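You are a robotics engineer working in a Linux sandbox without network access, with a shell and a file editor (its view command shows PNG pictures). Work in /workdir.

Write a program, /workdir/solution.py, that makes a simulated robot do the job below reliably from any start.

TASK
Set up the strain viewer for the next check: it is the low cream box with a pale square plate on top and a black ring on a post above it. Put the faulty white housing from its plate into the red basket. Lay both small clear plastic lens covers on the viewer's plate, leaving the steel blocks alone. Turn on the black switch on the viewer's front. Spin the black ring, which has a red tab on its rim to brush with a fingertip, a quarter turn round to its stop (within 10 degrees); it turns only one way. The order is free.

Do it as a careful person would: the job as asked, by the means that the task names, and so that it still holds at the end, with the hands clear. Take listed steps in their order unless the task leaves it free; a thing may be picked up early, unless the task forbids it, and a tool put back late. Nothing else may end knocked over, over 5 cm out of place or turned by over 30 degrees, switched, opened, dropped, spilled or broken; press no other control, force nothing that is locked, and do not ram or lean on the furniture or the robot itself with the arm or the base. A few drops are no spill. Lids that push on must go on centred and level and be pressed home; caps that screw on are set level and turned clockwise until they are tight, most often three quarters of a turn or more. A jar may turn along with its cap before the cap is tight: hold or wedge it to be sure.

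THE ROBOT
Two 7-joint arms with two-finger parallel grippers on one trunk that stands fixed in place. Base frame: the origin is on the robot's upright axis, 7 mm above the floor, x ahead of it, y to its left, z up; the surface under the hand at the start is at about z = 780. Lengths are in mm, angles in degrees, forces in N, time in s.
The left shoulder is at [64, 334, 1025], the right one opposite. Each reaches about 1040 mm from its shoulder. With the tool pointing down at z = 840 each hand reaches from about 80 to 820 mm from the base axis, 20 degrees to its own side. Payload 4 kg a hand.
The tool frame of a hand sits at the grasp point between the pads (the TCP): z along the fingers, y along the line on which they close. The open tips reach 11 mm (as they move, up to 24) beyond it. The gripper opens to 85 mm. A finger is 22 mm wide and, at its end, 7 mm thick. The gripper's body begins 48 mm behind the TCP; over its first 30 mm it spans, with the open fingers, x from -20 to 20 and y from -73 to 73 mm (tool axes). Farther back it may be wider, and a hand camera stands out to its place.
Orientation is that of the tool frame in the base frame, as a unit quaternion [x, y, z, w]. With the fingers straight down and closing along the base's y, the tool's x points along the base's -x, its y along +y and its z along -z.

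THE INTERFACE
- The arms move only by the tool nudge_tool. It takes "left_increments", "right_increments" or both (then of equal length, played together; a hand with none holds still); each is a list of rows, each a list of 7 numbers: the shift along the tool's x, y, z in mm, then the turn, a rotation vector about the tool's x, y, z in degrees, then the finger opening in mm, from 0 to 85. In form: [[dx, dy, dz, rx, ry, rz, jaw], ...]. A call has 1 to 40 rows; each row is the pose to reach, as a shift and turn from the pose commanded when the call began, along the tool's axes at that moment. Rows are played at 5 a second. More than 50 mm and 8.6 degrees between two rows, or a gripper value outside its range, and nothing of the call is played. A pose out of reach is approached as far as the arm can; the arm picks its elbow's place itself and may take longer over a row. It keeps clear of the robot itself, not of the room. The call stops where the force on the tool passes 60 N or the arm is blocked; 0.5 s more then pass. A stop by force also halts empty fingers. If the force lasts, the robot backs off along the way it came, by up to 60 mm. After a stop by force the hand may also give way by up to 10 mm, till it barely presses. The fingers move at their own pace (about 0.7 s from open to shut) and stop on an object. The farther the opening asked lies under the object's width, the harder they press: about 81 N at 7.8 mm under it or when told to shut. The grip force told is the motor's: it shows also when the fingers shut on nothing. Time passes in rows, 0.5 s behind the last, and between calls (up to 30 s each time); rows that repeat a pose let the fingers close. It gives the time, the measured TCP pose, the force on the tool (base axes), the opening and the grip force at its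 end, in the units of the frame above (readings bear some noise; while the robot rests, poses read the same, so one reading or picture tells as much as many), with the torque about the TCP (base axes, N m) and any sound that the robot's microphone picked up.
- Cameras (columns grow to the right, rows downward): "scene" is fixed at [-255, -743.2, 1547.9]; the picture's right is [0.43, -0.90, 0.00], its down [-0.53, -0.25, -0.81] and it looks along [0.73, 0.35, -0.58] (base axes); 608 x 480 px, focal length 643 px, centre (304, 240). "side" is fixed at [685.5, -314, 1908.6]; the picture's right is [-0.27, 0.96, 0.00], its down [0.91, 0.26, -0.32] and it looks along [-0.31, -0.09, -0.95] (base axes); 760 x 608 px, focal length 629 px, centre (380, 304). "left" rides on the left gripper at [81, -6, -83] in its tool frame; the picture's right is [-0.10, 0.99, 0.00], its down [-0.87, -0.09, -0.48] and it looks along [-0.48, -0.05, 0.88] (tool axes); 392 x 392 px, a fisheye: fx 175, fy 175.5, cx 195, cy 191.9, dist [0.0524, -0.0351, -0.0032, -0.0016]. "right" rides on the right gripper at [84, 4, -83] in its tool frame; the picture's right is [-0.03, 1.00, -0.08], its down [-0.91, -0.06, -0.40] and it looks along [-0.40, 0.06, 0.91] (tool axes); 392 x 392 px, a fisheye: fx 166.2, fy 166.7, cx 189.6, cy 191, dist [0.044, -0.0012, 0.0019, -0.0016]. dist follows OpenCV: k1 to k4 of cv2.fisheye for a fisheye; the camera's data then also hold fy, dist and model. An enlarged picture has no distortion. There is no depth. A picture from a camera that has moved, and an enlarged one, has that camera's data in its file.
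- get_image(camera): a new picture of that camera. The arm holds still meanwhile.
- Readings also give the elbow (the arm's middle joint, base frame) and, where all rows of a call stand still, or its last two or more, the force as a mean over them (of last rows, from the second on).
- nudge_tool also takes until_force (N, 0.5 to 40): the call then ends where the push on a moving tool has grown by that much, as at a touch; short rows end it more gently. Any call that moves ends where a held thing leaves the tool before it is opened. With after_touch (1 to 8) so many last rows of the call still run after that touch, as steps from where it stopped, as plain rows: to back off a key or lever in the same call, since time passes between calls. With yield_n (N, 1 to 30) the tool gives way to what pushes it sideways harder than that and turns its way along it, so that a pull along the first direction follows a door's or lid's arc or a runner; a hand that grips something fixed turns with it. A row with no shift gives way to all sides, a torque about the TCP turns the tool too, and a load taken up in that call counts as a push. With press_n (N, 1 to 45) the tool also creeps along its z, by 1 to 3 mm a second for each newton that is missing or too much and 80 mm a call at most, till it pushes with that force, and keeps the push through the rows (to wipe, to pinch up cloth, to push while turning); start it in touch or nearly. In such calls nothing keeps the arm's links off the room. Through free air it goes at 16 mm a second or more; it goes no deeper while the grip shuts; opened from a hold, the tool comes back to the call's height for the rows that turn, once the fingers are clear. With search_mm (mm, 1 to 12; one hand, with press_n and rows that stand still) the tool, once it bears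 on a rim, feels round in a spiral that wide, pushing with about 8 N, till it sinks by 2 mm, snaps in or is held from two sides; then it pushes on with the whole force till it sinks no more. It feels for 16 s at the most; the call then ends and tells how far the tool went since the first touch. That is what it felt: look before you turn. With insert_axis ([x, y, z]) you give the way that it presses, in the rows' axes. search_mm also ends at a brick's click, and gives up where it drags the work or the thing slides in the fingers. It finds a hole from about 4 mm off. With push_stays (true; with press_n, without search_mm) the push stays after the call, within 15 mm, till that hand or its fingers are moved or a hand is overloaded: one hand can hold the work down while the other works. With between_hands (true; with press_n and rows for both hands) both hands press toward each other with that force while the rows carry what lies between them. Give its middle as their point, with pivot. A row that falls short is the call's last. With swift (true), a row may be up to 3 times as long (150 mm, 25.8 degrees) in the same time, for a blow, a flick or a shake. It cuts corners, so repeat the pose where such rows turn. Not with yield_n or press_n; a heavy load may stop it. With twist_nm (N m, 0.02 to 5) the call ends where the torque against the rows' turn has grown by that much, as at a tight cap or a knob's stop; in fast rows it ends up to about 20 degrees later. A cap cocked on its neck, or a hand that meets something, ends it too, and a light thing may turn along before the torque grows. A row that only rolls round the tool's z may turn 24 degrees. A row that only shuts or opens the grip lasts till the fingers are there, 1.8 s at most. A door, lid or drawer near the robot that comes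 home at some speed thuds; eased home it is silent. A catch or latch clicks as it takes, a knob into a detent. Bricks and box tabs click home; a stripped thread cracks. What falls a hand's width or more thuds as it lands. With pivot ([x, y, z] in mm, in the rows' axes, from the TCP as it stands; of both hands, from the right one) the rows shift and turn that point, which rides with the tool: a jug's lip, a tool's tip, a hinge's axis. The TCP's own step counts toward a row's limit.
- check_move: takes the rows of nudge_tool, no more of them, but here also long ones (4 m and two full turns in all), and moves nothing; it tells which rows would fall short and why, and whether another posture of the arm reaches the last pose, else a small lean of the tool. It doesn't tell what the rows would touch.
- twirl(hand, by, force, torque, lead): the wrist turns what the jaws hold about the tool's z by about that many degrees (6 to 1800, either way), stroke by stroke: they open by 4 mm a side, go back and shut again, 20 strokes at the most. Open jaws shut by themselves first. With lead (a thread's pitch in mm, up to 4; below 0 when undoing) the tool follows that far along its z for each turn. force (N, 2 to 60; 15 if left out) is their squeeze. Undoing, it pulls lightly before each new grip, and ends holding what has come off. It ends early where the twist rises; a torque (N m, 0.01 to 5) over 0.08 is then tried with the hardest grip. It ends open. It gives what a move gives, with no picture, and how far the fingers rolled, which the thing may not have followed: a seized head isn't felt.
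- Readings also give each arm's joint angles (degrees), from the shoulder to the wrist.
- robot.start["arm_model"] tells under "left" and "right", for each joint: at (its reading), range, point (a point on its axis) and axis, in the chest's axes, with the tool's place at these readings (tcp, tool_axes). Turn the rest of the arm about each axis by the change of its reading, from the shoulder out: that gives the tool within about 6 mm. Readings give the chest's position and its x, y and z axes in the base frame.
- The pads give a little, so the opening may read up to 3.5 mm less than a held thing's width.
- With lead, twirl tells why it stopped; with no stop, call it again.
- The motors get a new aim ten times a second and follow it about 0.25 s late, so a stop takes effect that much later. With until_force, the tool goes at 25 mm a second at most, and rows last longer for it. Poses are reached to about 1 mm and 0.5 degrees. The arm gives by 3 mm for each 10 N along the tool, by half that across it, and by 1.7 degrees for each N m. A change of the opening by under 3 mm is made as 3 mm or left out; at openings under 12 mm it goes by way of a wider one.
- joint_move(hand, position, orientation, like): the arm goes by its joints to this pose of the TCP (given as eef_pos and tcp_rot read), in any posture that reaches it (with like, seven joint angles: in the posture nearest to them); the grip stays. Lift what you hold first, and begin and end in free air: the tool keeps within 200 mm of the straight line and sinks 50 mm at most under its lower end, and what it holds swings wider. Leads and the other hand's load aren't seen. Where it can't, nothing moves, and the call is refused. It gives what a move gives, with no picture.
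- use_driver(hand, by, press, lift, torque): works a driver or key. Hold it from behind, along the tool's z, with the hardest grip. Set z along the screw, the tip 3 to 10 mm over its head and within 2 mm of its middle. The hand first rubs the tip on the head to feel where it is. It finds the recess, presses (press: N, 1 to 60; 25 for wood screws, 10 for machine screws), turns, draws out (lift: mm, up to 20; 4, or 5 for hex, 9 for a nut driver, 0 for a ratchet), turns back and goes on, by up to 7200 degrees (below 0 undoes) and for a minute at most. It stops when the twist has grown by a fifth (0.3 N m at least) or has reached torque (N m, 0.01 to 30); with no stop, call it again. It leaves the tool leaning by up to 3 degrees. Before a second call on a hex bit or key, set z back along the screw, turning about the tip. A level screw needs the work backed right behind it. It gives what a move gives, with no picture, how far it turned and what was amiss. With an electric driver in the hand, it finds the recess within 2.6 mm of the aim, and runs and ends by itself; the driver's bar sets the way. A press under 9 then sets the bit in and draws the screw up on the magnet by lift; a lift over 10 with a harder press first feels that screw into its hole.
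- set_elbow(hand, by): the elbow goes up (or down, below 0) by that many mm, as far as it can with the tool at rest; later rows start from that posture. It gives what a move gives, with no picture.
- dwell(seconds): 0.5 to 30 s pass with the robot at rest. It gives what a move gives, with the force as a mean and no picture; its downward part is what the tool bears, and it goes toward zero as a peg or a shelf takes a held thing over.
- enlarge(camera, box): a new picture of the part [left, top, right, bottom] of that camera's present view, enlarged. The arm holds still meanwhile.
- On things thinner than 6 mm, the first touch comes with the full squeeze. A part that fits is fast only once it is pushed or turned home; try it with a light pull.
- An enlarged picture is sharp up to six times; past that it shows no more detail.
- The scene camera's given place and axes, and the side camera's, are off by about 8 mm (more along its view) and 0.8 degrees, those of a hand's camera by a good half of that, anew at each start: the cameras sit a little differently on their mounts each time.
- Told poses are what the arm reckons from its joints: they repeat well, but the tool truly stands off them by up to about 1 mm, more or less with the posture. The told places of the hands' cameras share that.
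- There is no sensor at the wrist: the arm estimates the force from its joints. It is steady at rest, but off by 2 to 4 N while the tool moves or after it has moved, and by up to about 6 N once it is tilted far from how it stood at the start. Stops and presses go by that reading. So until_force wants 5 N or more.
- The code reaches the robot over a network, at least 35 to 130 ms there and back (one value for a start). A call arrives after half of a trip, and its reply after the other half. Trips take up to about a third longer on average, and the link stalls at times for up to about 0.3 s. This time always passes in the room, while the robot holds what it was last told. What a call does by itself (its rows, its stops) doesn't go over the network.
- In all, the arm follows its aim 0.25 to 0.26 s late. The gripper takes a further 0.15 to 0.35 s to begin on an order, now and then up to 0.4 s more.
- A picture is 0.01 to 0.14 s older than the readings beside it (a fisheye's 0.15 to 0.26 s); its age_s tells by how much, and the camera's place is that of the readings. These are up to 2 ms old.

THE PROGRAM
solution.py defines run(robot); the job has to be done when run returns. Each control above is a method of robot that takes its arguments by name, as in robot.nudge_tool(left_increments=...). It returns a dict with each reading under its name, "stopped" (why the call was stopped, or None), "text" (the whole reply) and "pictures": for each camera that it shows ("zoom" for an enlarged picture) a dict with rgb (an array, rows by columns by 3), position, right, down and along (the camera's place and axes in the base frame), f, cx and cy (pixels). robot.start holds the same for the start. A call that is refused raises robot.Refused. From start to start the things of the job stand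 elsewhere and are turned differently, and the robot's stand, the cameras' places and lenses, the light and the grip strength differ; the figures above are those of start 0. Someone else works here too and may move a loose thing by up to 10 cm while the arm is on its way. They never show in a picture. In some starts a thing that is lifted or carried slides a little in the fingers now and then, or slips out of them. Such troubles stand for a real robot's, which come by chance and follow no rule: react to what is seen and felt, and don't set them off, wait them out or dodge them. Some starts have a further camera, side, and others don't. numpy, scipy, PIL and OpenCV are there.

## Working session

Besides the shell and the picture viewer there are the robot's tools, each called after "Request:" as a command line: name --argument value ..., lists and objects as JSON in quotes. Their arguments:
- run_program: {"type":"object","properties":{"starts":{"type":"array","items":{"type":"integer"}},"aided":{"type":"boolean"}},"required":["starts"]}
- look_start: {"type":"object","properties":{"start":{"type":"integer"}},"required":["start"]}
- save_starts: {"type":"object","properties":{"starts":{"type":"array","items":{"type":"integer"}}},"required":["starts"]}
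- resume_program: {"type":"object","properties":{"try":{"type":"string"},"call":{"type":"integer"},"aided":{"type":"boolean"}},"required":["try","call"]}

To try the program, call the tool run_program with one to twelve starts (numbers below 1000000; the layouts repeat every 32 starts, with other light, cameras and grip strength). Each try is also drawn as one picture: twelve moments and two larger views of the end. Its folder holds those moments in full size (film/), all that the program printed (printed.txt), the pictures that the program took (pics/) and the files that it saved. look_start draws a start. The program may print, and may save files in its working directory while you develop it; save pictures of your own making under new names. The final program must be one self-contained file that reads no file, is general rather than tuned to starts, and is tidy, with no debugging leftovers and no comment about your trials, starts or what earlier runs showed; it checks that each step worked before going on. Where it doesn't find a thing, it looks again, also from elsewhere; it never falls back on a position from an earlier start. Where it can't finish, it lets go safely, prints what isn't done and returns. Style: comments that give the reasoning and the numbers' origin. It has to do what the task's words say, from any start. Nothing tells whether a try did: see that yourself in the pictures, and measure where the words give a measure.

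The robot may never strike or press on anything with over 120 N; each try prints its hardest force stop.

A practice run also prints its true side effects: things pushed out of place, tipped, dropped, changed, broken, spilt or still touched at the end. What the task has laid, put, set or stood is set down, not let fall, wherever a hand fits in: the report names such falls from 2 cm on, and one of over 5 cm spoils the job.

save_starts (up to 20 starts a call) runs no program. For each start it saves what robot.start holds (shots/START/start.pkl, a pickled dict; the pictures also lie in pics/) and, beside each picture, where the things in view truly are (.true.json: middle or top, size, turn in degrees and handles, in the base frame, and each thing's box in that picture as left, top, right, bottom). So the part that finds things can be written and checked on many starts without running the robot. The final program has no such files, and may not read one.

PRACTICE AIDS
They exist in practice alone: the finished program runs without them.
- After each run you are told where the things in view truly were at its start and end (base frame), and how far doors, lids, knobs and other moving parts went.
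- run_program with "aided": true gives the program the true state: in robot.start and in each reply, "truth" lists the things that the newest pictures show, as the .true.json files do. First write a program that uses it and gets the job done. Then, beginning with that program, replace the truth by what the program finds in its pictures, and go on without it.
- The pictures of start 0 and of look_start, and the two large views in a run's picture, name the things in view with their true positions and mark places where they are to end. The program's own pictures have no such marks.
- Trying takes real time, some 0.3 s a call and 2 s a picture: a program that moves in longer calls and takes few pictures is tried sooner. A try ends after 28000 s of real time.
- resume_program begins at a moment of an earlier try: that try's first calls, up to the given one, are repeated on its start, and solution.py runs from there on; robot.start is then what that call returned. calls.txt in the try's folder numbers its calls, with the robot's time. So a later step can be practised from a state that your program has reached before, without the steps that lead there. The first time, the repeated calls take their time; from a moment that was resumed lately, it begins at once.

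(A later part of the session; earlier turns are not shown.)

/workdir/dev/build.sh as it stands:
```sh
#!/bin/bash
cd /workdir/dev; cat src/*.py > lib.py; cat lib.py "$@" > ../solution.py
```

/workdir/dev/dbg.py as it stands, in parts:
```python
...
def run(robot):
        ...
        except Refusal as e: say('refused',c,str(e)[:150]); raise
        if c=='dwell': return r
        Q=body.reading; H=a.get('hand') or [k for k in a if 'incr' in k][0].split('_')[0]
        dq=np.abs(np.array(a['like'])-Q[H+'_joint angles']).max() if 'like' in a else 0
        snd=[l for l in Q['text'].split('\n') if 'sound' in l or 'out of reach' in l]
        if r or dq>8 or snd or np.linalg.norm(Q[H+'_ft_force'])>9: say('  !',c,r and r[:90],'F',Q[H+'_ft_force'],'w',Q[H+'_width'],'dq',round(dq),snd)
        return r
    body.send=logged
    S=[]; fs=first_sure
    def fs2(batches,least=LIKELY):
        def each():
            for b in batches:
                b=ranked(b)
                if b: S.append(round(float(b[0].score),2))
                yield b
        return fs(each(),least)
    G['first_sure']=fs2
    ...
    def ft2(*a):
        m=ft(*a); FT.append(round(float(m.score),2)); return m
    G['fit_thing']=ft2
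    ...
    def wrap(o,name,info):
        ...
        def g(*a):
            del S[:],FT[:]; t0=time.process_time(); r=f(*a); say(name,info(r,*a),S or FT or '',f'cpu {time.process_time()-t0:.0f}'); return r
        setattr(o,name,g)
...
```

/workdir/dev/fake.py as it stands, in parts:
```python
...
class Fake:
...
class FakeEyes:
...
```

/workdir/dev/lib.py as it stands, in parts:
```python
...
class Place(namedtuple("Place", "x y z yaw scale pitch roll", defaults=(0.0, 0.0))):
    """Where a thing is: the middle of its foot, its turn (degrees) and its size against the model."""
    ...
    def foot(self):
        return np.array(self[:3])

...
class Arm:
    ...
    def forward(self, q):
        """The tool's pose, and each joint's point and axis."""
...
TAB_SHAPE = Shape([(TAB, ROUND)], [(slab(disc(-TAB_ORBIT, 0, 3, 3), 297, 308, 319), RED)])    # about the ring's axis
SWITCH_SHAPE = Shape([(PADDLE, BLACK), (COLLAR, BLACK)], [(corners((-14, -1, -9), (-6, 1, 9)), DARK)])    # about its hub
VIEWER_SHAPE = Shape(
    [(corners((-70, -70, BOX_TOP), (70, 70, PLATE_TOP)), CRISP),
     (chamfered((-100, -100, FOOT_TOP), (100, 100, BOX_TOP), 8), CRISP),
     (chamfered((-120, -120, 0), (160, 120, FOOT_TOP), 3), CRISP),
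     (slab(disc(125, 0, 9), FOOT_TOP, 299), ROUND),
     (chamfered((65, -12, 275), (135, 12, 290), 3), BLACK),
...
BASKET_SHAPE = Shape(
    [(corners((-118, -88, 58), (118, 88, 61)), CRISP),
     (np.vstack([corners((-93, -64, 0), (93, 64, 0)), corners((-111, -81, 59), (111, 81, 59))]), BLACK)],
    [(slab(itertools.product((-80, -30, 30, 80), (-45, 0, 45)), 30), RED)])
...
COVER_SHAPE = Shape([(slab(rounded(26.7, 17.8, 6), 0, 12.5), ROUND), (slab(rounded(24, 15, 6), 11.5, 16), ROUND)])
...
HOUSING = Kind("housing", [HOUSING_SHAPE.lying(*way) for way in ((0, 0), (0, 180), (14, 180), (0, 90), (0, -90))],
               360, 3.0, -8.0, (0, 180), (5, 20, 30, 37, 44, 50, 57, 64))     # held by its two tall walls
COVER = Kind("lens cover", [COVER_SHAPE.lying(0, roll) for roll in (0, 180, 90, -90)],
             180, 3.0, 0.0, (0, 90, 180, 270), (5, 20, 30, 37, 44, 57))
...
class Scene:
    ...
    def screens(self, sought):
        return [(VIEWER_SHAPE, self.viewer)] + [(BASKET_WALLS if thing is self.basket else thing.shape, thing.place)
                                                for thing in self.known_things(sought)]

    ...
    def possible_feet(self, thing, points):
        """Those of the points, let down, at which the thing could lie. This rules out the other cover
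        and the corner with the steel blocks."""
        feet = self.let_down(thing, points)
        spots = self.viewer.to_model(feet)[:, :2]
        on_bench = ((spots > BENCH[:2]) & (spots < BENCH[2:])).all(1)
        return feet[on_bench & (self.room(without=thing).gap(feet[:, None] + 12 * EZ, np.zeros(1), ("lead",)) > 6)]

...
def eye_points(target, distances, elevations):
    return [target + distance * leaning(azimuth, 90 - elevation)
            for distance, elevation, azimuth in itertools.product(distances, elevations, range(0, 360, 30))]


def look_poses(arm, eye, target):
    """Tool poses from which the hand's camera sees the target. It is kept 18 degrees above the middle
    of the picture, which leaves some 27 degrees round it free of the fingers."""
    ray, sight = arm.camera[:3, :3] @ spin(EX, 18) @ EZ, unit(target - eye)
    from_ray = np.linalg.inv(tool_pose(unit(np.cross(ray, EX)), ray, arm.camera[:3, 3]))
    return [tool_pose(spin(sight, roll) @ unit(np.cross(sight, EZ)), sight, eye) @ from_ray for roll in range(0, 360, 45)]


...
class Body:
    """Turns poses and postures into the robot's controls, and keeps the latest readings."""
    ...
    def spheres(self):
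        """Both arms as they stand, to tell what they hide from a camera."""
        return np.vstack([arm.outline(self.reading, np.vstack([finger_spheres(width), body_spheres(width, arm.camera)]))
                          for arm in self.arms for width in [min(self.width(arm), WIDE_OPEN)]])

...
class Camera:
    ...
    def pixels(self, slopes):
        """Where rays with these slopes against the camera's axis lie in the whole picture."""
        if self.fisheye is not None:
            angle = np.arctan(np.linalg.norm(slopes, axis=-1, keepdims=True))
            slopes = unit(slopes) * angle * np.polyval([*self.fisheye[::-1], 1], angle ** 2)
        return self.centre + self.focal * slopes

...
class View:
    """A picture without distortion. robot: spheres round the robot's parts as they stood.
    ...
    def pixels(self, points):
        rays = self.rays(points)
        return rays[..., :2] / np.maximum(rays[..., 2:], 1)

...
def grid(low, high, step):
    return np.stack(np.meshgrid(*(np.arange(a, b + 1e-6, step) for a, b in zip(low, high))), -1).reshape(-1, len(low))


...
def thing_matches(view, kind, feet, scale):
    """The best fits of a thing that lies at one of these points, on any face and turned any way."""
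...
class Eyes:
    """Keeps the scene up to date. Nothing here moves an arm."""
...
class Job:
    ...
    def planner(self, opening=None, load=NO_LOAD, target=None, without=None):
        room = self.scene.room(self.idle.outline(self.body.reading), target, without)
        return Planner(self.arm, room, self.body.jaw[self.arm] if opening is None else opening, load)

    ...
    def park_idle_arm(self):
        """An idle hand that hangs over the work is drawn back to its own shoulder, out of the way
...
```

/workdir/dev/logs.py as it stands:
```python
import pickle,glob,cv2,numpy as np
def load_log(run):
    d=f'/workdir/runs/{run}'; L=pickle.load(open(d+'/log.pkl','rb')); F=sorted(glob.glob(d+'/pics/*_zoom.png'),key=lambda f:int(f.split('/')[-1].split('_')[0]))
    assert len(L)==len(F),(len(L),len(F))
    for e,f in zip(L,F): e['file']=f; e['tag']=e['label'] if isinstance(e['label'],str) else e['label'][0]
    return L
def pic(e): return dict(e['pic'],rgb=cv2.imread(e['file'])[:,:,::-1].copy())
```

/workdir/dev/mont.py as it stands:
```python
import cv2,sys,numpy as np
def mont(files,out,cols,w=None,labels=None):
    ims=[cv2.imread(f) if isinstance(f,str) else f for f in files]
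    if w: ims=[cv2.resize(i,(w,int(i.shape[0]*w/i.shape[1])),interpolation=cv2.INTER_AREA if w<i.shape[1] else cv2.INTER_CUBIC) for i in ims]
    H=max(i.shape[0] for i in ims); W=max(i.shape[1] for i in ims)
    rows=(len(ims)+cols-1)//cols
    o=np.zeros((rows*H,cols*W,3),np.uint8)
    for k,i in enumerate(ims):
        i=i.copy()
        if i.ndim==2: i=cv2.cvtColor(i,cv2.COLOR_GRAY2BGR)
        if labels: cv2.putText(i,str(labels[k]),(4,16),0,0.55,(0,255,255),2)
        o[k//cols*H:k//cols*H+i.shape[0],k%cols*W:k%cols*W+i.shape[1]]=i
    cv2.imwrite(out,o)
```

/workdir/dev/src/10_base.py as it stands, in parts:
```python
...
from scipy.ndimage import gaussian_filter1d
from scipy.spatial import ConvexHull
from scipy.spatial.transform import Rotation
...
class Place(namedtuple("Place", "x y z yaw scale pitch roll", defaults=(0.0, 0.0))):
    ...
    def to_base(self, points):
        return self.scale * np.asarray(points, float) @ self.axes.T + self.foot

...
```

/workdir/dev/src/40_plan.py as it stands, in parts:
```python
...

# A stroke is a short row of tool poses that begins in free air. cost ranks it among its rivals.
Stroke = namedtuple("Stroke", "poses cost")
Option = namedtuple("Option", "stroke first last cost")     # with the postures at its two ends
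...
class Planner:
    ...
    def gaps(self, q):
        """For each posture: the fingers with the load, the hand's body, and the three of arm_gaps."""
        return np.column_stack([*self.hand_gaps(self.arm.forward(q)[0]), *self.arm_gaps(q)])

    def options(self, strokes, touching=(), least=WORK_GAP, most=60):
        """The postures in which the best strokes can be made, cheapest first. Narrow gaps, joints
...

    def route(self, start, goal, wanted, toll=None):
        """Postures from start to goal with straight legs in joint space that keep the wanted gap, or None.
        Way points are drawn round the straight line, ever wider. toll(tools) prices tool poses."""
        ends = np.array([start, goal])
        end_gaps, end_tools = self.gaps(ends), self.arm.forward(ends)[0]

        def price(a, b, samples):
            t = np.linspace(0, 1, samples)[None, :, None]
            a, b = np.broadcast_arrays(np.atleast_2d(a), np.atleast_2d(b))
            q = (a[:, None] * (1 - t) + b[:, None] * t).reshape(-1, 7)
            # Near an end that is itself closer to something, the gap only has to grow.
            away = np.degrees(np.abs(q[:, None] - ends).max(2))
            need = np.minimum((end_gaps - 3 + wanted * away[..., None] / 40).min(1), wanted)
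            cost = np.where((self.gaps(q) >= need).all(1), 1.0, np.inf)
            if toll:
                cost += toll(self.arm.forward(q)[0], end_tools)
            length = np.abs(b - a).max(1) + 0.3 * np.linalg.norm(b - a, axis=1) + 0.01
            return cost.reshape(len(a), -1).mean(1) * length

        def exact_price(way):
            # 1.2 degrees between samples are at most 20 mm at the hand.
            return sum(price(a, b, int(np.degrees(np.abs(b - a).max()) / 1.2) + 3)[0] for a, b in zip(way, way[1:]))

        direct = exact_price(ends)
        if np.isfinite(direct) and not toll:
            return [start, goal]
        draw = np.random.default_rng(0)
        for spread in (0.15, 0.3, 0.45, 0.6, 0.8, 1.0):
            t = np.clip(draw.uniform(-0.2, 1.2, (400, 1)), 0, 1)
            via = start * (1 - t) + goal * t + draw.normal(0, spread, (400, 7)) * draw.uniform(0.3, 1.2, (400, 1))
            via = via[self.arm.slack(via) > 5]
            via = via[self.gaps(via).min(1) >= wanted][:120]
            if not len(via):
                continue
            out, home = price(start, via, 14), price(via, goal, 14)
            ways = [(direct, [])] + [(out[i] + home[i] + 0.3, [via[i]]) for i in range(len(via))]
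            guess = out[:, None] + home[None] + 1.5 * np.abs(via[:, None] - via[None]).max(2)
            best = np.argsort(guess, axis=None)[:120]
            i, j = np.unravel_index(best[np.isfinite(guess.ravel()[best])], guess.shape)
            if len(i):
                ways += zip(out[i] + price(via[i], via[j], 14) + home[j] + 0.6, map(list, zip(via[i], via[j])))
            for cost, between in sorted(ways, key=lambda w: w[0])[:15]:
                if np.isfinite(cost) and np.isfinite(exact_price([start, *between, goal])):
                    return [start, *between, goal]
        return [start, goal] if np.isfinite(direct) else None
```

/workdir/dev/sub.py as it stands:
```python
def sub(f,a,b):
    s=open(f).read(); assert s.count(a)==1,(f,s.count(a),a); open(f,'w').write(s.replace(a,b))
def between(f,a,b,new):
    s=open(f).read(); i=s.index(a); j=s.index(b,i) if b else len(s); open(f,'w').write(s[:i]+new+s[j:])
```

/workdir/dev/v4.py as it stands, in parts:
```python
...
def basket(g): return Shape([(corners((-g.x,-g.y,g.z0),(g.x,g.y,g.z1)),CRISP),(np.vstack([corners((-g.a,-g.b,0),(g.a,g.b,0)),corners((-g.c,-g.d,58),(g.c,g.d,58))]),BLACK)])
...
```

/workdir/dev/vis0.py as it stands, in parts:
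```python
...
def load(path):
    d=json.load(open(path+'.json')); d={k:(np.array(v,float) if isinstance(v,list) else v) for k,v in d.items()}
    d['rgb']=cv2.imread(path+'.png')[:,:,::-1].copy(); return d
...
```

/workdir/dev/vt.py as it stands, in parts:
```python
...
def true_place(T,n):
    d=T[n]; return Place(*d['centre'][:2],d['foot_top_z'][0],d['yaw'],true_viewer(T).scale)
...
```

```bash
cd /workdir/dev && export OMP_NUM_THREADS=1 OPENBLAS_NUM_THREADS=1 && cat > t5.py <<'E'
from fake import *
import multiprocessing as mp
def one(n):
    R=Fake(n); body=Body(R); eyes=FakeEyes(R,body); job=Job(body,eyes); sc=eyes.scene; sc.doubt=0; rg=np.random.default_rng(n)
    job.arm,job.idle=sorted(body.arms,key=lambda a:np.linalg.norm(a.shoulder-sc.viewer.foot)); job.park_idle_arm(); p=job.planner(); m=sc.viewer.to_base([0,0,100])
    O=p.options([Stroke([t],0) for e in eye_points(m,(260,450),(30,55)) for t in look_poses(job.arm,e,m)],least=20,most=300); out=[]
    for _ in range(8):
        a,b=(O[i].first for i in rg.integers(len(O),size=2)); t0=time.time(); w=p.route(a,b,22); out.append((w is not None,time.time()-t0,len(w or ()),np.abs(np.diff(w,axis=0)).max(1).sum()/np.abs(a-b).max() if w else 0))
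    return out
with mp.get_context('fork').Pool(2) as P: X=np.array(sum(P.map(one,range(32)),[]))
ok=X[:,0]>0; print(ok.mean(),'t ok',X[ok,1].mean(),'t fail',X[~ok,1].mean(),'len',X[ok,2].mean(),X[ok,3].mean(),X[ok,3].max())
E
python3 t5.py; python3 - <<'E'
from sub import *
f='src/40_plan.py'
between(f,'    def route(',None,'''    def route(self, start, goal, wanted, toll=None):
        """Postures from start to goal with straight legs in joint space that keep the wanted gap, or None.
        Way points are drawn round the straight line, ever wider, and each is joined to both ends and to
        its neighbours. toll(tools, end_tools) prices tool poses."""
        nodes = ends = np.array([start, goal])
        end_gaps, end_tools = self.gaps(ends), self.arm.forward(ends)[0]

        def prices(a, b):
            rates, size = np.ones(len(a)), np.abs(b - a).max(1)
            for spacing in (12, 1.2):     # a quick sieve first; 1.2 degrees are at most 20 mm at the hand
                legs = np.flatnonzero(np.isfinite(rates))
                if not len(legs):
                    break
                counts = (np.degrees(size[legs]) / spacing).astype(int) + 3
                q = np.vstack([np.linspace(a[leg], b[leg], count) for leg, count in zip(legs, counts)])
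                # Near an end that is itself closer to something, the gap only has to grow.
                away = np.degrees(np.abs(q[:, None] - ends).max(2))
                need = np.minimum((end_gaps - 3 + wanted * away[..., None] / 40).min(1), wanted)
                rate = np.where((self.gaps(q) >= need).all(1), 1.0, np.inf)
                if toll:
                    rate += toll(self.arm.forward(q)[0], end_tools)
                rates[legs] = np.add.reduceat(rate, np.cumsum(counts) - counts) / counts
            return rates * (size + 0.3 * np.linalg.norm(b - a, axis=1)) + 0.3

        net, draw = np.full((2, 2), prices(ends[:1], ends[1:])[0]), np.random.default_rng(0)
        if np.isfinite(net).all() and not toll:
            return [start, goal]
        for spread in np.linspace(0.15, 1.2, 12):
            t = np.clip(draw.uniform(-0.2, 1.2, (400, 1)), 0, 1)
            via = start * (1 - t) + goal * t + draw.normal(0, spread, (400, 7)) * draw.uniform(0.3, 1.2, (400, 1))
            via = np.clip(via, self.arm.low + 0.1, self.arm.high - 0.1)
            via = via[self.gaps(via).min(1) >= wanted][:70]
            new, nodes = np.arange(len(via)) + len(nodes), np.vstack([nodes, via])
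            apart = np.linalg.norm((via[:, None] - nodes) * JOINT_LEVERS, axis=2)
            apart[:, :2], apart[np.arange(len(via)), new] = 0, np.inf
            i, j = (index.ravel() for index in np.broadcast_arrays(new[:, None], np.argsort(apart)[:, :5]))
            net = np.pad(net, (0, len(via)), constant_values=np.inf)
            net[i, j] = prices(nodes[i], nodes[j])
            costs, following = dijkstra(net, directed=False, indices=1, return_predecessors=True)
            if np.isfinite(costs[0]):
                way = [0]
                while way[-1] != 1:
                    way.append(following[way[-1]])
                return list(nodes[way])
        return None


''')
sub(f,'''
# A stroke is a short''','''JOINT_LEVERS = np.array([1, 1, 0.7, 0.7, 0.3, 0.3, 0.1])     # about how far each joint's turn moves the hand

# A stroke is a short''')
sub('src/10_base.py','from scipy.spatial import Con','from scipy.sparse.csgraph import dijkstra\nfrom scipy.spatial import Con')
E
./build.sh dbg.py; python3 t5.py; python3 fake.py 4
```

```text
0.8828125 t ok 0.19758037444764534 t fail 1.0354106028874714 len 2.7831858407079646 nan nan
0.9921875 t ok 0.5753115809808566 t fail 4.183526873588562 len 3.7086614173228347 nan nan
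The strain viewer is set up.
  LAYOUT 4 None [(30, 51, 14), (43, -173, -134), (215, 200, 46)] h11 l5 l6 sim 252 cpu 22/workdir/dev/t5.py:8: RuntimeWarning: invalid value encountered in scalar divide
  a,b=(O[i].first for i in rg.integers(len(O),size=2)); t0=time.time(); w=p.route(a,b,22); out.append((w is not None,time.time()-t0,len(w or ()),np.abs(np.diff(w,axis=0)).max(1).sum()/np.abs(a-b).max() if w else 0))
/workdir/dev/t5.py:8: RuntimeWarning: invalid value encountered in scalar divide
  a,b=(O[i].first for i in rg.integers(len(O),size=2)); t0=time.time(); w=p.route(a,b,22); out.append((w is not None,time.time()-t0,len(w or ()),np.abs(np.diff(w,axis=0)).max(1).sum()/np.abs(a-b).max() if w else 0))
```

Request:
run_program --starts '[40,41,42,57]' --aided true

```text
start 40: the program ran to its end; ended at 336 s after 239 calls; force stops 0; side effects: none; picture: runs/014_start40/film.png
truly, at the start (base frame, mm): faulty housing middle [444.0, -672.0, 958.0], turned -30.0 degrees; reject basket middle [323.0, -277.0, 883.0], turned -88.0 degrees; sample lens cover middle [278.0, -647.0, 860.0], turned 139.0 degrees; strain viewer stage top [489.0, -603.0, 947.0], turned -91.0 degrees; dull lens cover middle [850.0, -319.0, 860.0], turned -31.0 degrees; strain viewer switch middle [372.0, -602.0, 906.0], turned to 0.0 degrees (shut 0.0, open 90.0); strain viewer filter ring middle [481.0, -603.0, 1146.0], turned to 0.0 degrees (shut 0.0, open 90.0); light booth light selector middle [496.0, 309.0, 1318.0], turned to 0.0 degrees (shut 0.0, open 120.0); colour record sheet middle [355.0, 466.0, 852.0], its own corners [[274.0, 569.0, 852.0], [291.0, 352.0, 852.0], [436.0, 363.0, 852.0], [419.0, 580.0, 852.0]], 100% lying open; thickness gauge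 plunger middle [477.0, -33.0, 1114.0], slid to -0.0 (shut 0.0, open 47.0)
truly, at the end (base frame, mm): faulty housing middle [321.0, -278.0, 865.0], turned -178.0 degrees; reject basket middle [323.0, -277.0, 883.0], turned -88.0 degrees; sample lens cover middle [459.0, -634.0, 955.0], turned 134.0 degrees; strain viewer stage top [489.0, -603.0, 947.0], turned -91.0 degrees; dull lens cover middle [520.0, -574.0, 955.0], turned -106.0 degrees; strain viewer switch middle [372.0, -602.0, 906.0], turned to 90.0 degrees (shut 0.0, open 90.0); strain viewer filter ring middle [484.0, -606.0, 1146.0], turned to 90.0 degrees (shut 0.0, open 90.0); light booth light selector middle [496.0, 309.0, 1318.0], turned to 0.0 degrees (shut 0.0, open 120.0); colour record sheet middle [355.0, 466.0, 852.0], its own corners [[274.0, 569.0, 852.0], [291.0, 352.0, 852.0], [436.0, 363.0, 852.0], [419.0, 580.0, 852.0]], 100% lying open; thickness gauge plunger middle [477.0, -33.0, 1114.0], slid to -0.0 (shut 0.0, open 47.0)
truly, parts that move: strain viewer switch turns from 0 (shut) to 90 (open) degrees: 0 at the start, 0 to 90 on the way, 90 at the end; strain viewer filter ring turns from 0 (shut) to 90 (open) degrees: 0 at the start, 0 to 90 on the way, 90 at the end; light booth light selector turns from 0 (shut) to 120 (open) degrees: 0 at the start, 0 to 0 on the way, 0 at the end; thickness gauge plunger slides from 0 (shut) to 47 (open) mm: -0 at the start, -0 to -0 on the way, -0 at the end; test bench third drawer slides from 0 (shut) to 357 (open) mm: 0 at the start, 0 to 0 on the way, 0 at the end
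The strain viewer is set up.

start 41: the program ran to its end; ended at 353 s after 279 calls; force stops 0; side effects: none; picture: runs/014_start41/film.png
truly, at the start (base frame, mm): faulty housing middle [474.0, -582.0, 924.0], turned -110.0 degrees; reject basket middle [361.0, -223.0, 853.0], turned -1.0 degrees; sample lens cover middle [495.0, -758.0, 830.0], turned 62.0 degrees; strain viewer stage top [522.0, -513.0, 914.0], turned -85.0 degrees; dull lens cover middle [770.0, -350.0, 830.0], turned -160.0 degrees; strain viewer switch middle [409.0, -522.0, 874.0], turned to 0.0 degrees (shut 0.0, open 90.0); strain viewer filter ring middle [515.0, -513.0, 1106.0], turned to 0.0 degrees (shut 0.0, open 90.0); thickness gauge plunger middle [460.0, 34.0, 1075.0], slid to -0.0 (shut 0.0, open 45.0); colour record sheet middle [299.0, 503.0, 823.0], its own corners [[212.0, 594.0, 823.0], [247.0, 387.0, 823.0], [385.0, 411.0, 823.0], [350.0, 618.0, 823.0]], 100% lying open
truly, at the end (base frame, mm): faulty housing middle [362.0, -241.0, 835.0], turned -91.0 degrees; reject basket middle [361.0, -223.0, 853.0], turned -1.0 degrees; sample lens cover middle [495.0, -544.0, 922.0], turned 65.0 degrees; strain viewer stage top [522.0, -513.0, 914.0], turned -85.0 degrees; dull lens cover middle [550.0, -481.0, 922.0], turned 170.0 degrees; strain viewer switch middle [409.0, -522.0, 874.0], turned to 90.0 degrees (shut 0.0, open 90.0); strain viewer filter ring middle [517.0, -515.0, 1106.0], turned to 90.0 degrees (shut 0.0, open 90.0); thickness gauge plunger middle [460.0, 34.0, 1075.0], slid to -0.0 (shut 0.0, open 45.0); colour record sheet middle [299.0, 503.0, 823.0], its own corners [[212.0, 594.0, 823.0], [247.0, 387.0, 823.0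], [385.0, 411.0, 823.0], [350.0, 618.0, 823.0]], 100% lying open
truly, parts that move: strain viewer switch turns from 0 (shut) to 90 (open) degrees: 0 at the start, 0 to 90 on the way, 90 at the end; strain viewer filter ring turns from 0 (shut) to 90 (open) degrees: 0 at the start, 0 to 90 on the way, 90 at the end; thickness gauge plunger slides from 0 (shut) to 45 (open) mm: -0 at the start, -0 to -0 on the way, -0 at the end; test bench third drawer slides from 0 (shut) to 344 (open) mm: 0 at the start, 0 to 0 on the way, 0 at the end
The strain viewer is set up.

start 42: the program ran to its end; ended at 297 s after 193 calls; force stops 0; side effects: none; picture: runs/014_start42/film.png
truly, at the start (base frame, mm): faulty housing middle [474.0, -502.0, 895.0], turned 116.0 degrees; reject basket middle [396.0, -274.0, 826.0], turned -86.0 degrees; sample lens cover middle [277.0, -590.0, 804.0], turned -166.0 degrees; strain viewer stage top [494.0, -562.0, 885.0], turned -89.0 degrees; dull lens cover middle [692.0, -521.0, 804.0], turned -81.0 degrees; strain viewer switch middle [385.0, -564.0, 846.0], turned to 0.0 degrees (shut 0.0, open 90.0); strain viewer filter ring middle [487.0, -562.0, 1071.0], turned to 0.0 degrees (shut 0.0, open 90.0); thickness gauge plunger middle [468.0, -31.0, 1040.0], slid to -0.0 (shut 0.0, open 43.0)
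truly, at the end (base frame, mm): faulty housing middle [396.0, -274.0, 809.0], turned 5.0 degrees; reject basket middle [396.0, -274.0, 826.0], turned -86.0 degrees; sample lens cover middle [467.0, -590.0, 893.0], turned -149.0 degrees; strain viewer stage top [494.0, -562.0, 885.0], turned -89.0 degrees; dull lens cover middle [522.0, -534.0, 893.0], turned -104.0 degrees; strain viewer switch middle [385.0, -564.0, 846.0], turned to 90.0 degrees (shut 0.0, open 90.0); strain viewer filter ring middle [489.0, -564.0, 1071.0], turned to 90.0 degrees (shut 0.0, open 90.0)
truly, parts that move: strain viewer switch turns from 0 (shut) to 90 (open) degrees: 0 at the start, 0 to 90 on the way, 90 at the end; strain viewer filter ring turns from 0 (shut) to 90 (open) degrees: 0 at the start, 0 to 90 on the way, 90 at the end; thickness gauge plunger slides from 0 (shut) to 43 (open) mm: -0 at the start, -0 to -0 on the way, -0 at the end; test bench third drawer slides from 0 (shut) to 333 (open) mm: 0 at the start, 0 to 0 on the way, 0 at the end
The strain viewer is set up.

start 57: the program ran to its end; ended at 318 s after 201 calls; force stops 0; side effects: none; picture: runs/014_start57/film.png
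truly, at the start (base frame, mm): faulty housing middle [550.0, -565.0, 884.0], turned 20.0 degrees; reject basket middle [398.0, -294.0, 815.0], turned 103.0 degrees; sample lens cover middle [362.0, -707.0, 794.0], turned -117.0 degrees; strain viewer stage top [497.0, -564.0, 874.0], turned -94.0 degrees; dull lens cover middle [772.0, -448.0, 794.0], turned 17.0 degrees; strain viewer switch middle [388.0, -556.0, 836.0], turned to 0.0 degrees (shut 0.0, open 90.0); strain viewer filter ring middle [489.0, -563.0, 1058.0], turned to 0.0 degrees (shut 0.0, open 90.0); thickness gauge plunger middle [517.0, -36.0, 1028.0], slid to -0.0 (shut 0.0, open 43.0); light booth light selector middle [554.0, 278.0, 1217.0], turned to -0.0 degrees (shut 0.0, open 120.0)
truly, at the end (base frame, mm): faulty housing middle [379.0, -300.0, 798.0], turned -166.0 degrees; reject basket middle [398.0, -294.0, 815.0], turned 103.0 degrees; sample lens cover middle [466.0, -590.0, 882.0], turned -124.0 degrees; strain viewer stage top [497.0, -564.0, 874.0], turned -94.0 degrees; dull lens cover middle [526.0, -539.0, 882.0], turned -19.0 degrees; strain viewer switch middle [388.0, -556.0, 836.0], turned to 90.0 degrees (shut 0.0, open 90.0); strain viewer filter ring middle [492.0, -566.0, 1058.0], turned to 90.0 degrees (shut 0.0, open 90.0); light booth light selector middle [554.0, 278.0, 1217.0], turned to -0.0 degrees (shut 0.0, open 120.0)
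truly, parts that move: strain viewer switch turns from 0 (shut) to 90 (open) degrees: 0 at the start, 0 to 90 on the way, 90 at the end; strain viewer filter ring turns from 0 (shut) to 90 (open) degrees: 0 at the start, 0 to 90 on the way, 90 at the end; thickness gauge plunger slides from 0 (shut) to 43 (open) mm: -0 at the start, -0 to -0 on the way, -0 at the end; light booth light selector turns from 0 (shut) to 120 (open) degrees: -0 at the start, -0 to -0 on the way, -0 at the end; test bench third drawer slides from 0 (shut) to 330 (open) mm: 0 at the start, 0 to 0 on the way, 0 at the end
The strain viewer is set up.
```

```bash
cd /workdir/runs; cut -c1-210 014_start57/trace.txt; grep -h "anywhere\|False\|None" 014_start4[01]/trace.txt | cut -c1-260
```

```text
0 #1 find_viewer True ERR [-0.7 21.4 -0.5] -0.5 0.000 [0.58] cpu 4
13 #3 measure_viewer True right [ 495.2 -568.2  785.4  355.7] 0.958 ERR [-1.8 -4.2 -0.4] -0.3 0.000 cam [ 0.   0.   0.   0.2 -0.4 -0.6] [0.61] cpu 1
20 #5 measure_viewer True right [ 500.4 -567.1  778.8  356. ] 0.972 ERR [ 3.4 -3.1 -5.9] 0.0 0.014 cam [-1.2  1.6  1.2  0.2 -0.3 -0.7] [0.68] cpu 0
30 #7 measure_viewer True right [ 496.3 -562.9  785.1  356.1] 0.961 ERR [-0.7  1.1 -0.5] 0.1 0.003 cam [ 2.   3.8  0.5  0.1 -0.2 -0.7] [0.73] cpu 0
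30 #9 measure_viewer True scene [ 496.4 -562.9  785.8  356.1] 0.957 ERR [-0.6  1.1 -0.2] 0.1 -0.001 cam [ 1.3  5.8 -8.6 -0.6 -0.4 -0.5] [0.63] cpu 1
30 #10 find_anywhere True bask at [-125.7  267.    -0.1] yaw 107 sh 0 ERR [-4.1 -5.8 -0.3] 0.4 tilt 0 [0.74] cpu 0
30 #11 find_anywhere True hous at [54.6  2.7 92.1] yaw 24 sh 0 ERR [-1.3  1.1 -0.1] 0.1 tilt 0 [0.64] cpu 2
30 #21 find_anywhere True lens at [277.6 138.   -0. ] yaw 21 sh 1 ERR [-1.6 -1.4 -0.2] -0.0 tilt 0 [0.08, 0.14, 0.04, 0.11, 0.15, 0.11, 0.4, 0.12, 0.03, 0.59] cpu 8
30 #49 find_anywhere True lens at [-130.7 -159.3   -0. ] yaw 67 sh 0 ERR [-0.9  0.6 -0.2] -0.3 tilt 0 [0.11, 0.12, 0.06, 0.06, 0.22, 0.15, 0.39, 0.08, 0.01, 0.14, 0.12, 0.18, 0.11, 0.12, 0.05, 0.15, 0.16, 0.2, 
30 #50 confirm True bask at [-123.2  270.9    0.9] yaw 108 sh 0 ERR [-1.4 -2.2  0.7] 0.9 tilt 0 [0.65] cpu 0
30 #51 confirm True hous at [54.7  2.6 92.2] yaw 24 sh 0 ERR [-1.2  1.   0. ] 0.1 tilt 0 [0.5] cpu 0
74 #53 measure_viewer True right [ 496.4 -563.   785.7  356.1] 0.958 ERR [-0.6  1.  -0.2] 0.1 0.000 cam [ 1.2  3.   1.8  0.1 -0.1 -0.7] [0.67] cpu 0
74 #54 find_near True hous at [54.6  3.2 92. ] yaw 26 sh 0 ERR [-1.2  1.5 -0.2] 2.0 tilt 0 [0.51] cpu 1
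74 #54 plan_transfer 12.4 tilt 50 w 46  cpu 3
80 #54 set_jaw 61.0 61.2  cpu 0
89 #55 confirm True hous at [55.2  2.7 92.2] yaw 24 sh 0 ERR [-0.7  1.   0. ] 0.4 tilt 0 [0.64] cpu 0
97 #55 stroke 0.6  cpu 0
99 #55 set_jaw 41.5 46.4  cpu 0
120 #56 confirm True bask at [-122.2  272.6   -0.2] yaw 108 sh 0 ERR [-0.5 -0.6 -0.5] 0.7 tilt 0 [0.34] cpu 0
126 #56   ! nudge_tool stopped in row 25 (right hand): the force on the tool changed by as much as was asked; the F [-1.0, -0.2, 1.7] w 46.1 dq 0 []
126 #56 stroke 12.2  cpu 0
128 #56 set_jaw 61.0 61.2  cpu 0
133 #56 set_jaw 85.0 85.1  cpu 0
137 #57 measure_viewer True right [ 496.4 -563.   785.6  356.1] 0.958 ERR [-0.6  1.  -0.3] 0.1 0.001 cam [ 1.   3.2  1.7  0.1 -0.1 -0.7] [0.69] cpu 0
137 #58 find_near True hous at [-141.5  265.4    3.9] yaw 198 sh 0 ERR [-0.4  0.   0.3] 0.3 tilt 0 [0.9] cpu 1
137 #59 confirm True lens at [277.1 138.    0.2] yaw 21 sh 1 ERR [-1.6 -1.4 -0.2] -0.0 tilt 0 [0.51] cpu 0
142 #60 measure_viewer False right [ 496.4 -563.   785.6  356.1] 0.958 ERR [-0.6  1.  -0.3] 0.1 0.001 cam [ 1.   3.2  1.7  0.1 -0.1 -0.7] [0.36] cpu 0
142 #61 find_near True lens at [278.4 140.2   0.1] yaw 21 sh 0 ERR [-0.3  0.6 -0.4] 0.2 tilt 0 [0.7] cpu 0
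142 #61 plan_transfer 6.1 tilt 44 w 51  cpu 6
151 #61 set_jaw 66.2 66.1  cpu 0
155 #62 confirm True lens at [278.3 140.3   0.4] yaw 21 sh 0 ERR [-0.3  0.7 -0.1] 0.2 tilt 0 [0.73] cpu 0
160 #62 stroke 0.3  cpu 0
162 #62 set_jaw 46.7 50.0  cpu 0
173 #62   ! nudge_tool stopped in row 22 (right hand): the force on the tool changed by as much as was asked; the F [0.2, -0.4, 2.5] w 50.0 dq 0 []
173 #62 stroke 5.3  cpu 0
175 #62 set_jaw 66.2 66.1  cpu 0
180 #62 set_jaw 85.0 84.8  cpu 0
183 #64 measure_viewer True right [ 496.4 -563.2  785.8  356. ] 0.958 ERR [-0.6  0.8 -0.1] 0.0 0.001 cam [ 1.3  3.4  1.4  0.2 -0.1 -0.7] [0.75] cpu 0
183 #65 find_near True lens at [28.3 28.3 92.1] yaw 166 sh 0 ERR [-0.7  0.9  0. ] 0.8 tilt 0 [0.74] cpu 0
183 #66 confirm True lens at [-130.2 -159.2   -0.5] yaw 67 sh 0 ERR [-0.6  0.2 -0.7] -0.0 tilt 0 [0.41] cpu 0
191 #67 measure_viewer True right [ 496.4 -563.2  785.8  356. ] 0.959 ERR [-0.6  0.8  0. ] -0.0 0.001 cam [ 1.3  3.2  1.3  0.2 -0.2 -0.7] [0.65] cpu 0
191 #68 find_near True lens at [-129.9 -159.2    0.1] yaw 67 sh 0 ERR [-0.5  0.3 -0.1] 0.1 tilt 0 [0.59] cpu 0
191 #68 plan_transfer 5.5 tilt 44 w 34  cpu 5
200 #68 set_jaw 49.1 48.8  cpu 0
208 #69 confirm True lens at [-129.9 -159.3    0. ] yaw 67 sh 0 ERR [-0.4  0.2 -0.2] 0.1 tilt 0 [0.59] cpu 0
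213 #69 stroke 0.4  cpu 0
215 #69 set_jaw 29.6 32.4  cpu 0
227 #69   ! nudge_tool stopped in row 22 (right hand): the force on the tool changed by as much as was asked; the F [-3.7, 1.4, -2.1] w 32.4 dq 0 []
227 #69 stroke 5.3  cpu 0
230 #69 set_jaw 49.1 49.7  cpu 0
235 #69 set_jaw 85.0 85.1  cpu 0
238 #71 measure_viewer True right [ 496.4 -563.2  785.8  356. ] 0.959 ERR [-0.6  0.8 -0. ] 0.0 0.001 cam [ 1.3  3.2  1.4  0.1 -0.2 -0.7] [0.72] cpu 0
238 #72 find_near True lens at [-29.9 -30.3  92. ] yaw 59 sh 0 ERR [-0.3 -0.2 -0. ] -0.5 tilt 0 [0.63] cpu 0
238 #73 confirm True bask at [-122.2  272.5   -0. ] yaw 108 sh 0 ERR [-0.3 -0.4 -0.2] 0.7 tilt 0 [0.46] cpu 0
238 #74 confirm True hous at [-141.4  265.4    3.5] yaw 198 sh 0 ERR [-0.2  0.1  0.1] 0.2 tilt 0 [0.66] cpu 0
238 #75 confirm True lens at [28.4 27.9 91.5] yaw 165 sh 0 ERR [-0.6  0.6 -0.5] 0.4 tilt 0 [0.64] cpu 0
238 #76 confirm True lens at [-29.9 -30.4  91.9] yaw 60 sh 0 ERR [-0.3 -0.2 -0.1] -0.3 tilt 0 [0.66] cpu 0
238 #78 ring_turn 0.1 true [0.0, 0.0, -0.0, -0.0, 0.0] [0.0, 0.72] cpu 0
244 #78 set_jaw 0.0 0.0  cpu 0
255 #78 stroke 0.4  cpu 0
268 #78   ! nudge_tool None F [-12.1, 3.5, -1.7] w 0.0 dq 0 []
272 #79 ring_turn 90.0 true [0.0, 90.0, -0.0, -0.0, 0.0] [0.83] cpu 0
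272 #79 switch_turn None true [0.0, 90.0, -0.0, -0.0, 0.0]  cpu 0
274 #79 set_jaw 85.0 85.1  cpu 0
280 #80 measure_viewer True right [ 496.4 -563.2  785.8  356. ] 0.958 ERR [-0.6  0.8  0. ] 0.0 0.001 cam [ 1.3  3.2  1.4  0.1 -0.2 -0.7] [0.79] cpu 0
280 #81 switch_turn 0.2 true [0.0, 90.0, -0.0, -0.0, 0.0] [0.61] cpu 0
283 #81 set_jaw 50.0 50.0  cpu 0
292 #81 stroke 0.8  cpu 0
301 #81   ! nudge_tool None F [-1.0, 11.6, 5.8] w 51.1 dq 0 []
302 #81   ! nudge_tool None F [-2.1, 13.2, 8.9] w 51.1 dq 0 []
304 #81 switch_turn None true [0.0, 90.0, -0.0, -0.0, 0.0]  cpu 0
307 #81 set_jaw 85.0 85.1  cpu 0
312 #82 measure_viewer True right [ 496.3 -563.1  785.8  356. ] 0.959 ERR [-0.7  0.9 -0. ] 0.0 0.001 cam [ 1.4  3.2  1.3  0.1 -0.2 -0.7] [0.76] cpu 0
312 #83 switch_turn 90.2 true [90.0, 90.0, -0.0, -0.0, 0.0] [0.52] cpu 0
312 #84 ring_turn 90.1 true [90.0, 90.0, -0.0, -0.0, 0.0] [0.95] cpu 0
312 #85 switch_turn 90.2 true [90.0, 90.0, -0.0, -0.0, 0.0] [0.52] cpu 0
317 #87 measure_viewer True right [ 496.3 -563.1  785.7  356. ] 0.959 ERR [-0.7  0.9 -0.1] 0.0 0.001 cam [ 1.3  3.1  1.4  0.1 -0.2 -0.7] [0.57] cpu 0
29 #19 find_anywhere True bask at [-164.8  311.7   -0.3] yaw 92 sh 0 ERR [-1.6 -0.7 -1.1] -0.1 tilt 0 [0.16, 0.1, 0.39, 0.67] cpu 2
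29 #20 find_anywhere True hous at [-44.1 -66.4  91.9] yaw 331 sh 0 ERR [-0.4  0.2 -0.3] 0.8 tilt 0 [0.66] cpu 2
29 #34 find_anywhere True lens at [345.3 277.2   0. ] yaw 150 sh 0 ERR [ 1.4  1.  -0.9] 0.4 tilt 0 [0.12, 0.07, 0.17, 0.44, 0.21, 0.38, 0.24, 0.0, 0.07, 0.2, 0.17, 0.21, 0.22, 0.82] cpu 13
29 #84 find_anywhere True lens at [-203.3  -44.3    0. ] yaw 140 sh 0 ERR [ 0.3 -0.4 -0.8] 0.2 tilt 0 [0.11, -0.01, 0.0, 0.43, 0.2, 0.38, 0.25, 0.0, 0.1, 0.19, 0.15, 0.18, 0.21, 0.12, 0.2, 0.21, 0.19, 0.18, 0.02, 0.15, 0.01, 0.01, 0.03, -0.1, 0.03, 0.01, 0.12,
149 #95 measure_viewer False right [ 490.  -603.1  851.5   -0.6] 1.037 ERR [ 1.  -0.1 -0.1] 0.4 -0.001 cam [ 2.  -0.3 -0.7  0.1 -0.1 -0. ] [0.0] cpu 0
294 #115   ! nudge_tool None F [-15.3, 2.9, -1.0] w 0.0 dq 0 []
297 #116 switch_turn None true [0.0, 90.0, 0.0, -0.0, 0.0]  cpu 0
324 #119   ! nudge_tool None F [-2.3, 9.2, 4.4] w 51.3 dq 0 []
324 #119   ! nudge_tool None F [-2.6, 12.7, 7.2] w 51.7 dq 0 []
325 #119   ! nudge_tool None F [-3.3, 16.3, 11.7] w 51.9 dq 0 []
24 #11 find_anywhere True bask at [-139.   286.7   -0.1] yaw 354 sh 0 ERR [  0.9 -17.2   2.1] -0.4 tilt 0 [0.21, 0.62] cpu 1
24 #12 find_anywhere True hous at [-54.1 -65.1  91.9] yaw 246 sh 0 ERR [0.1 1.2 1.2] 0.9 tilt 0 [0.65] cpu 2
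24 #15 find_anywhere True lens at [ -47.5 -242.5    0. ] yaw 57 sh 0 ERR [-0.   2.6  2.2] -0.2 tilt 0 [0.11, 0.11, 0.55] cpu 3
24 #66 find_anywhere False  [0.14, 0.1, 0.15, 0.09, 0.36, 0.17, 0.27, 0.14, 0.34, 0.21, 0.17, 0.19, 0.22, 0.13, 0.1, 0.33, 0.17, 0.08, 0.27, 0.04, 0.18, 0.0, 0.09, 0.28, 0.1, 0.1, 0.06, 0.15, 0.13, 0.19, 0.31, 0.13, 0.14, 0.21, 0.25, 0.33, 0.34, 0.06, 0.1, 0.1
87 #72   ! joint_move None F [-0.8, -0.2, 0.0] w 63.2 dq 9 []
128 #76 measure_viewer False right [ 522.3 -512.2  822.6    4.7] 1.000 ERR [0.3 0.8 0.6] -0.3 0.000 cam [-1.6 -1.7 -0.1 -0.4 -0.4  0.1] [0.0] cpu 0
188 #138 find_anywhere True lens at [262.5 143.9  -0. ] yaw 17 sh 0 ERR [2.8 2.5 0.6] 1.2 tilt 0 [0.04, 0.08, 0.15, 0.13, 0.36, 0.23, 0.29, 0.1, 0.18, 0.25, 0.12, 0.11, 0.36, 0.17, 0.1, 0.15, 0.22, 0.08, 0.23, 0.15, 0.22, 0.11, 0.05, 0.3, 0.08, 0.11, 0.14, 0.1
310 #152   ! nudge_tool None F [-8.7, 3.4, 0.2] w 0.0 dq 0 []
310 #152   ! nudge_tool None F [-15.2, 5.0, 0.4] w 0.0 dq 0 []
313 #153 switch_turn None true [0.0, 90.0, -0.0, 0.0]  cpu 0
340 #155   ! nudge_tool None F [-2.5, 7.7, 4.4] w 50.8 dq 0 []
341 #155   ! nudge_tool None F [-5.7, 10.0, 11.7] w 51.3 dq 0 []
342 #155   ! nudge_tool None F [-6.3, 11.8, 16.1] w 51.3 dq 0 []
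```

View /workdir/runs/014_start57/film.png

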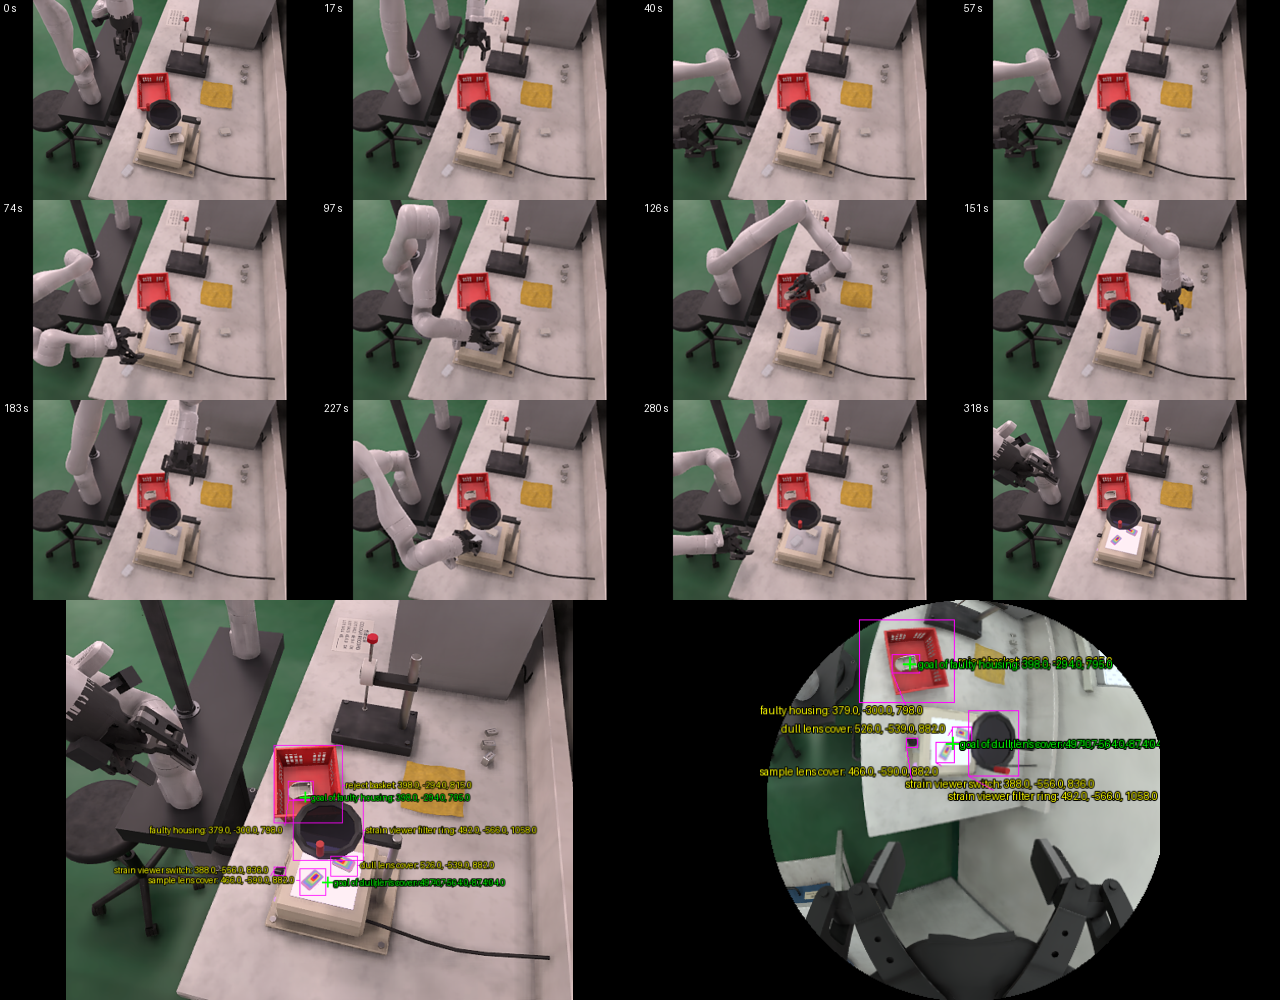

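```bash
cd /workdir/dev && export OMP_NUM_THREADS=1 OPENBLAS_NUM_THREADS=1 && python3 - <<'E'
from sub import *
sub('dbg.py',"if b: S.append(round(float(b[0].score),2))","if b: S.append(round(float(b[0].score),2)); LOG[-1]['best']=(b[0].score,SH.index(b[0].shape),tuple(b[0].place))")
sub('dbg.py',"    S=[]; fs","    SH=[*HOUSING.shapes,*COVER.shapes,BASKET_SHAPE,VIEWER_SHAPE,TAB_SHAPE,SWITCH_SHAPE]\n    S=[]; fs")
sub('dbg.py',"FT.append(round(float(m.score),2));","FT.append(round(float(m.score),2)); LOG[-1]['best']=(m.score,SH.index(m.shape),tuple(m.place));")
sub('dbg.py',"S or FT or ''","(S if len(S)<6 else f'{len(S)} tiles {sorted(S)[::-1][:4]}') or FT or ''")
E
cat > rp.py <<'E'
"""replay helpers for logs of the camera-driven program"""
from vt import *
SH=[*HOUSING.shapes,*COVER.shapes,BASKET_SHAPE,VIEWER_SHAPE,TAB_SHAPE,SWITCH_SHAPE]
class Run:
    def __init__(s,run):
        d=glob.glob(f'/workdir/runs/{run}')[0]; D=pickle.load(open(d+'/log.pkl','rb')); s.L=D['log']; s.start=D['start']; s.name=run
        F=sorted(glob.glob(d+'/pics/*_zoom.png'),key=lambda f:int(f.split('/')[-1].split('_')[0]))
        for e,f in zip(s.L,F): e['file']=f
        s.body=Body(s); s.eyes=Eyes(s.body); s.sc=s.eyes.scene; s.sc.doubt=0; s.things=[s.sc.basket,s.sc.housing,*s.sc.covers]
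    def view(s,i,thing=None):
        e=s.L[i]; s.body.reading=e['reading']
        for k,c in s.eyes.cameras.items(): c.error=e['err'][k]
        s.sc.viewer=e['viewer'] and Place(*e['viewer'])
        for t,(p,k) in zip(s.things,e['things']): t.place=p and Place(*p); t.shape=t.kind.shapes[k]
        return View(s.eyes.cameras[e['cam']],pic(e),s.body.spheres(),s.sc.screens(thing) if thing else ())
    def show(s,i,size=380):
        v=s.view(i); b=s.L[i].get('best')
        return draw(v,[(SH[b[1]],Place(*b[2]))] if b else [],size,f'{s.name[9:]}/{i} {b[0] if b else 0:.2f}')
if __name__=='__main__':
    I=[]
    for a in sys.argv[1:]:
        run,idx=a.split(':'); r=Run(run); I+=[r.show(int(i)) for i in idx.split(',')]
    mont(I,'m1.png',4)
E
cat > t6.py <<'E'
from rp import *
I=[]
for run,k,idx in (('014_start40',3,[38,40]),('014_start57',2,[18]),('014_start41',3,[20,24,31])):
    r=Run(run); t=r.things[k]
    for i in idx:
        v=r.view(i,t); feet=r.sc.possible_feet(t,r.sc.viewer.to_base(grid((-260,-300,0),(470,780,0),3))); M=thing_matches(v,COVER,feet,r.sc.viewer.scale)
        I.append(draw(v,[M[0][1:3]],380,f'{run[9:]}/{i} {M[0].score:.2f}'))
for run,nm,rng in (('014_start40','sample',range(35,85)),('014_start41','dull',range(16,67)),('014_start57','sample',range(22,50))):
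    r=Run(run); t=r.things[3]; c=0
    for i in rng:
        v=r.view(i,t); tp=true_place(r.L[i]['T'],nm+' lens cover'); u=v.pixels(tp.foot[None])[0]
        if (u>30).all() and (u<v.size-30).all() and c<2:
            M=thing_matches(v,COVER,r.sc.possible_feet(t,tp.foot+grid((-9,-9,0),(9,9,0),3)),r.sc.viewer.scale); c+=1
            I.append(draw(v,[(COVER_SHAPE,tp)][:M[0].score<.3],380,f'{run[9:]}/{i} {M[0].score:.2f}'))
r=Run('014_start41'); r.view(12); p=r.sc.basket.place
for i in (10,11): I.append(draw(r.view(i,r.sc.basket),[(BASKET_SHAPE,p)],380,'basket'))
mont(I,'m1.png',4)
E
python3 t6.py
```

```text
Traceback (most recent call last):
  File "/workdir/dev/t6.py", line 14, in <module>
    I.append(draw(v,[(COVER_SHAPE,tp)][:M[0].score<.3],380,f'{run[9:]}/{i} {M[0].score:.2f}'))
                    ~~~~~~~~~~~~~~~~~~^^^^^^^^^^^^^^^^
TypeError: slice indices must be integers or None or have an __index__ method
```

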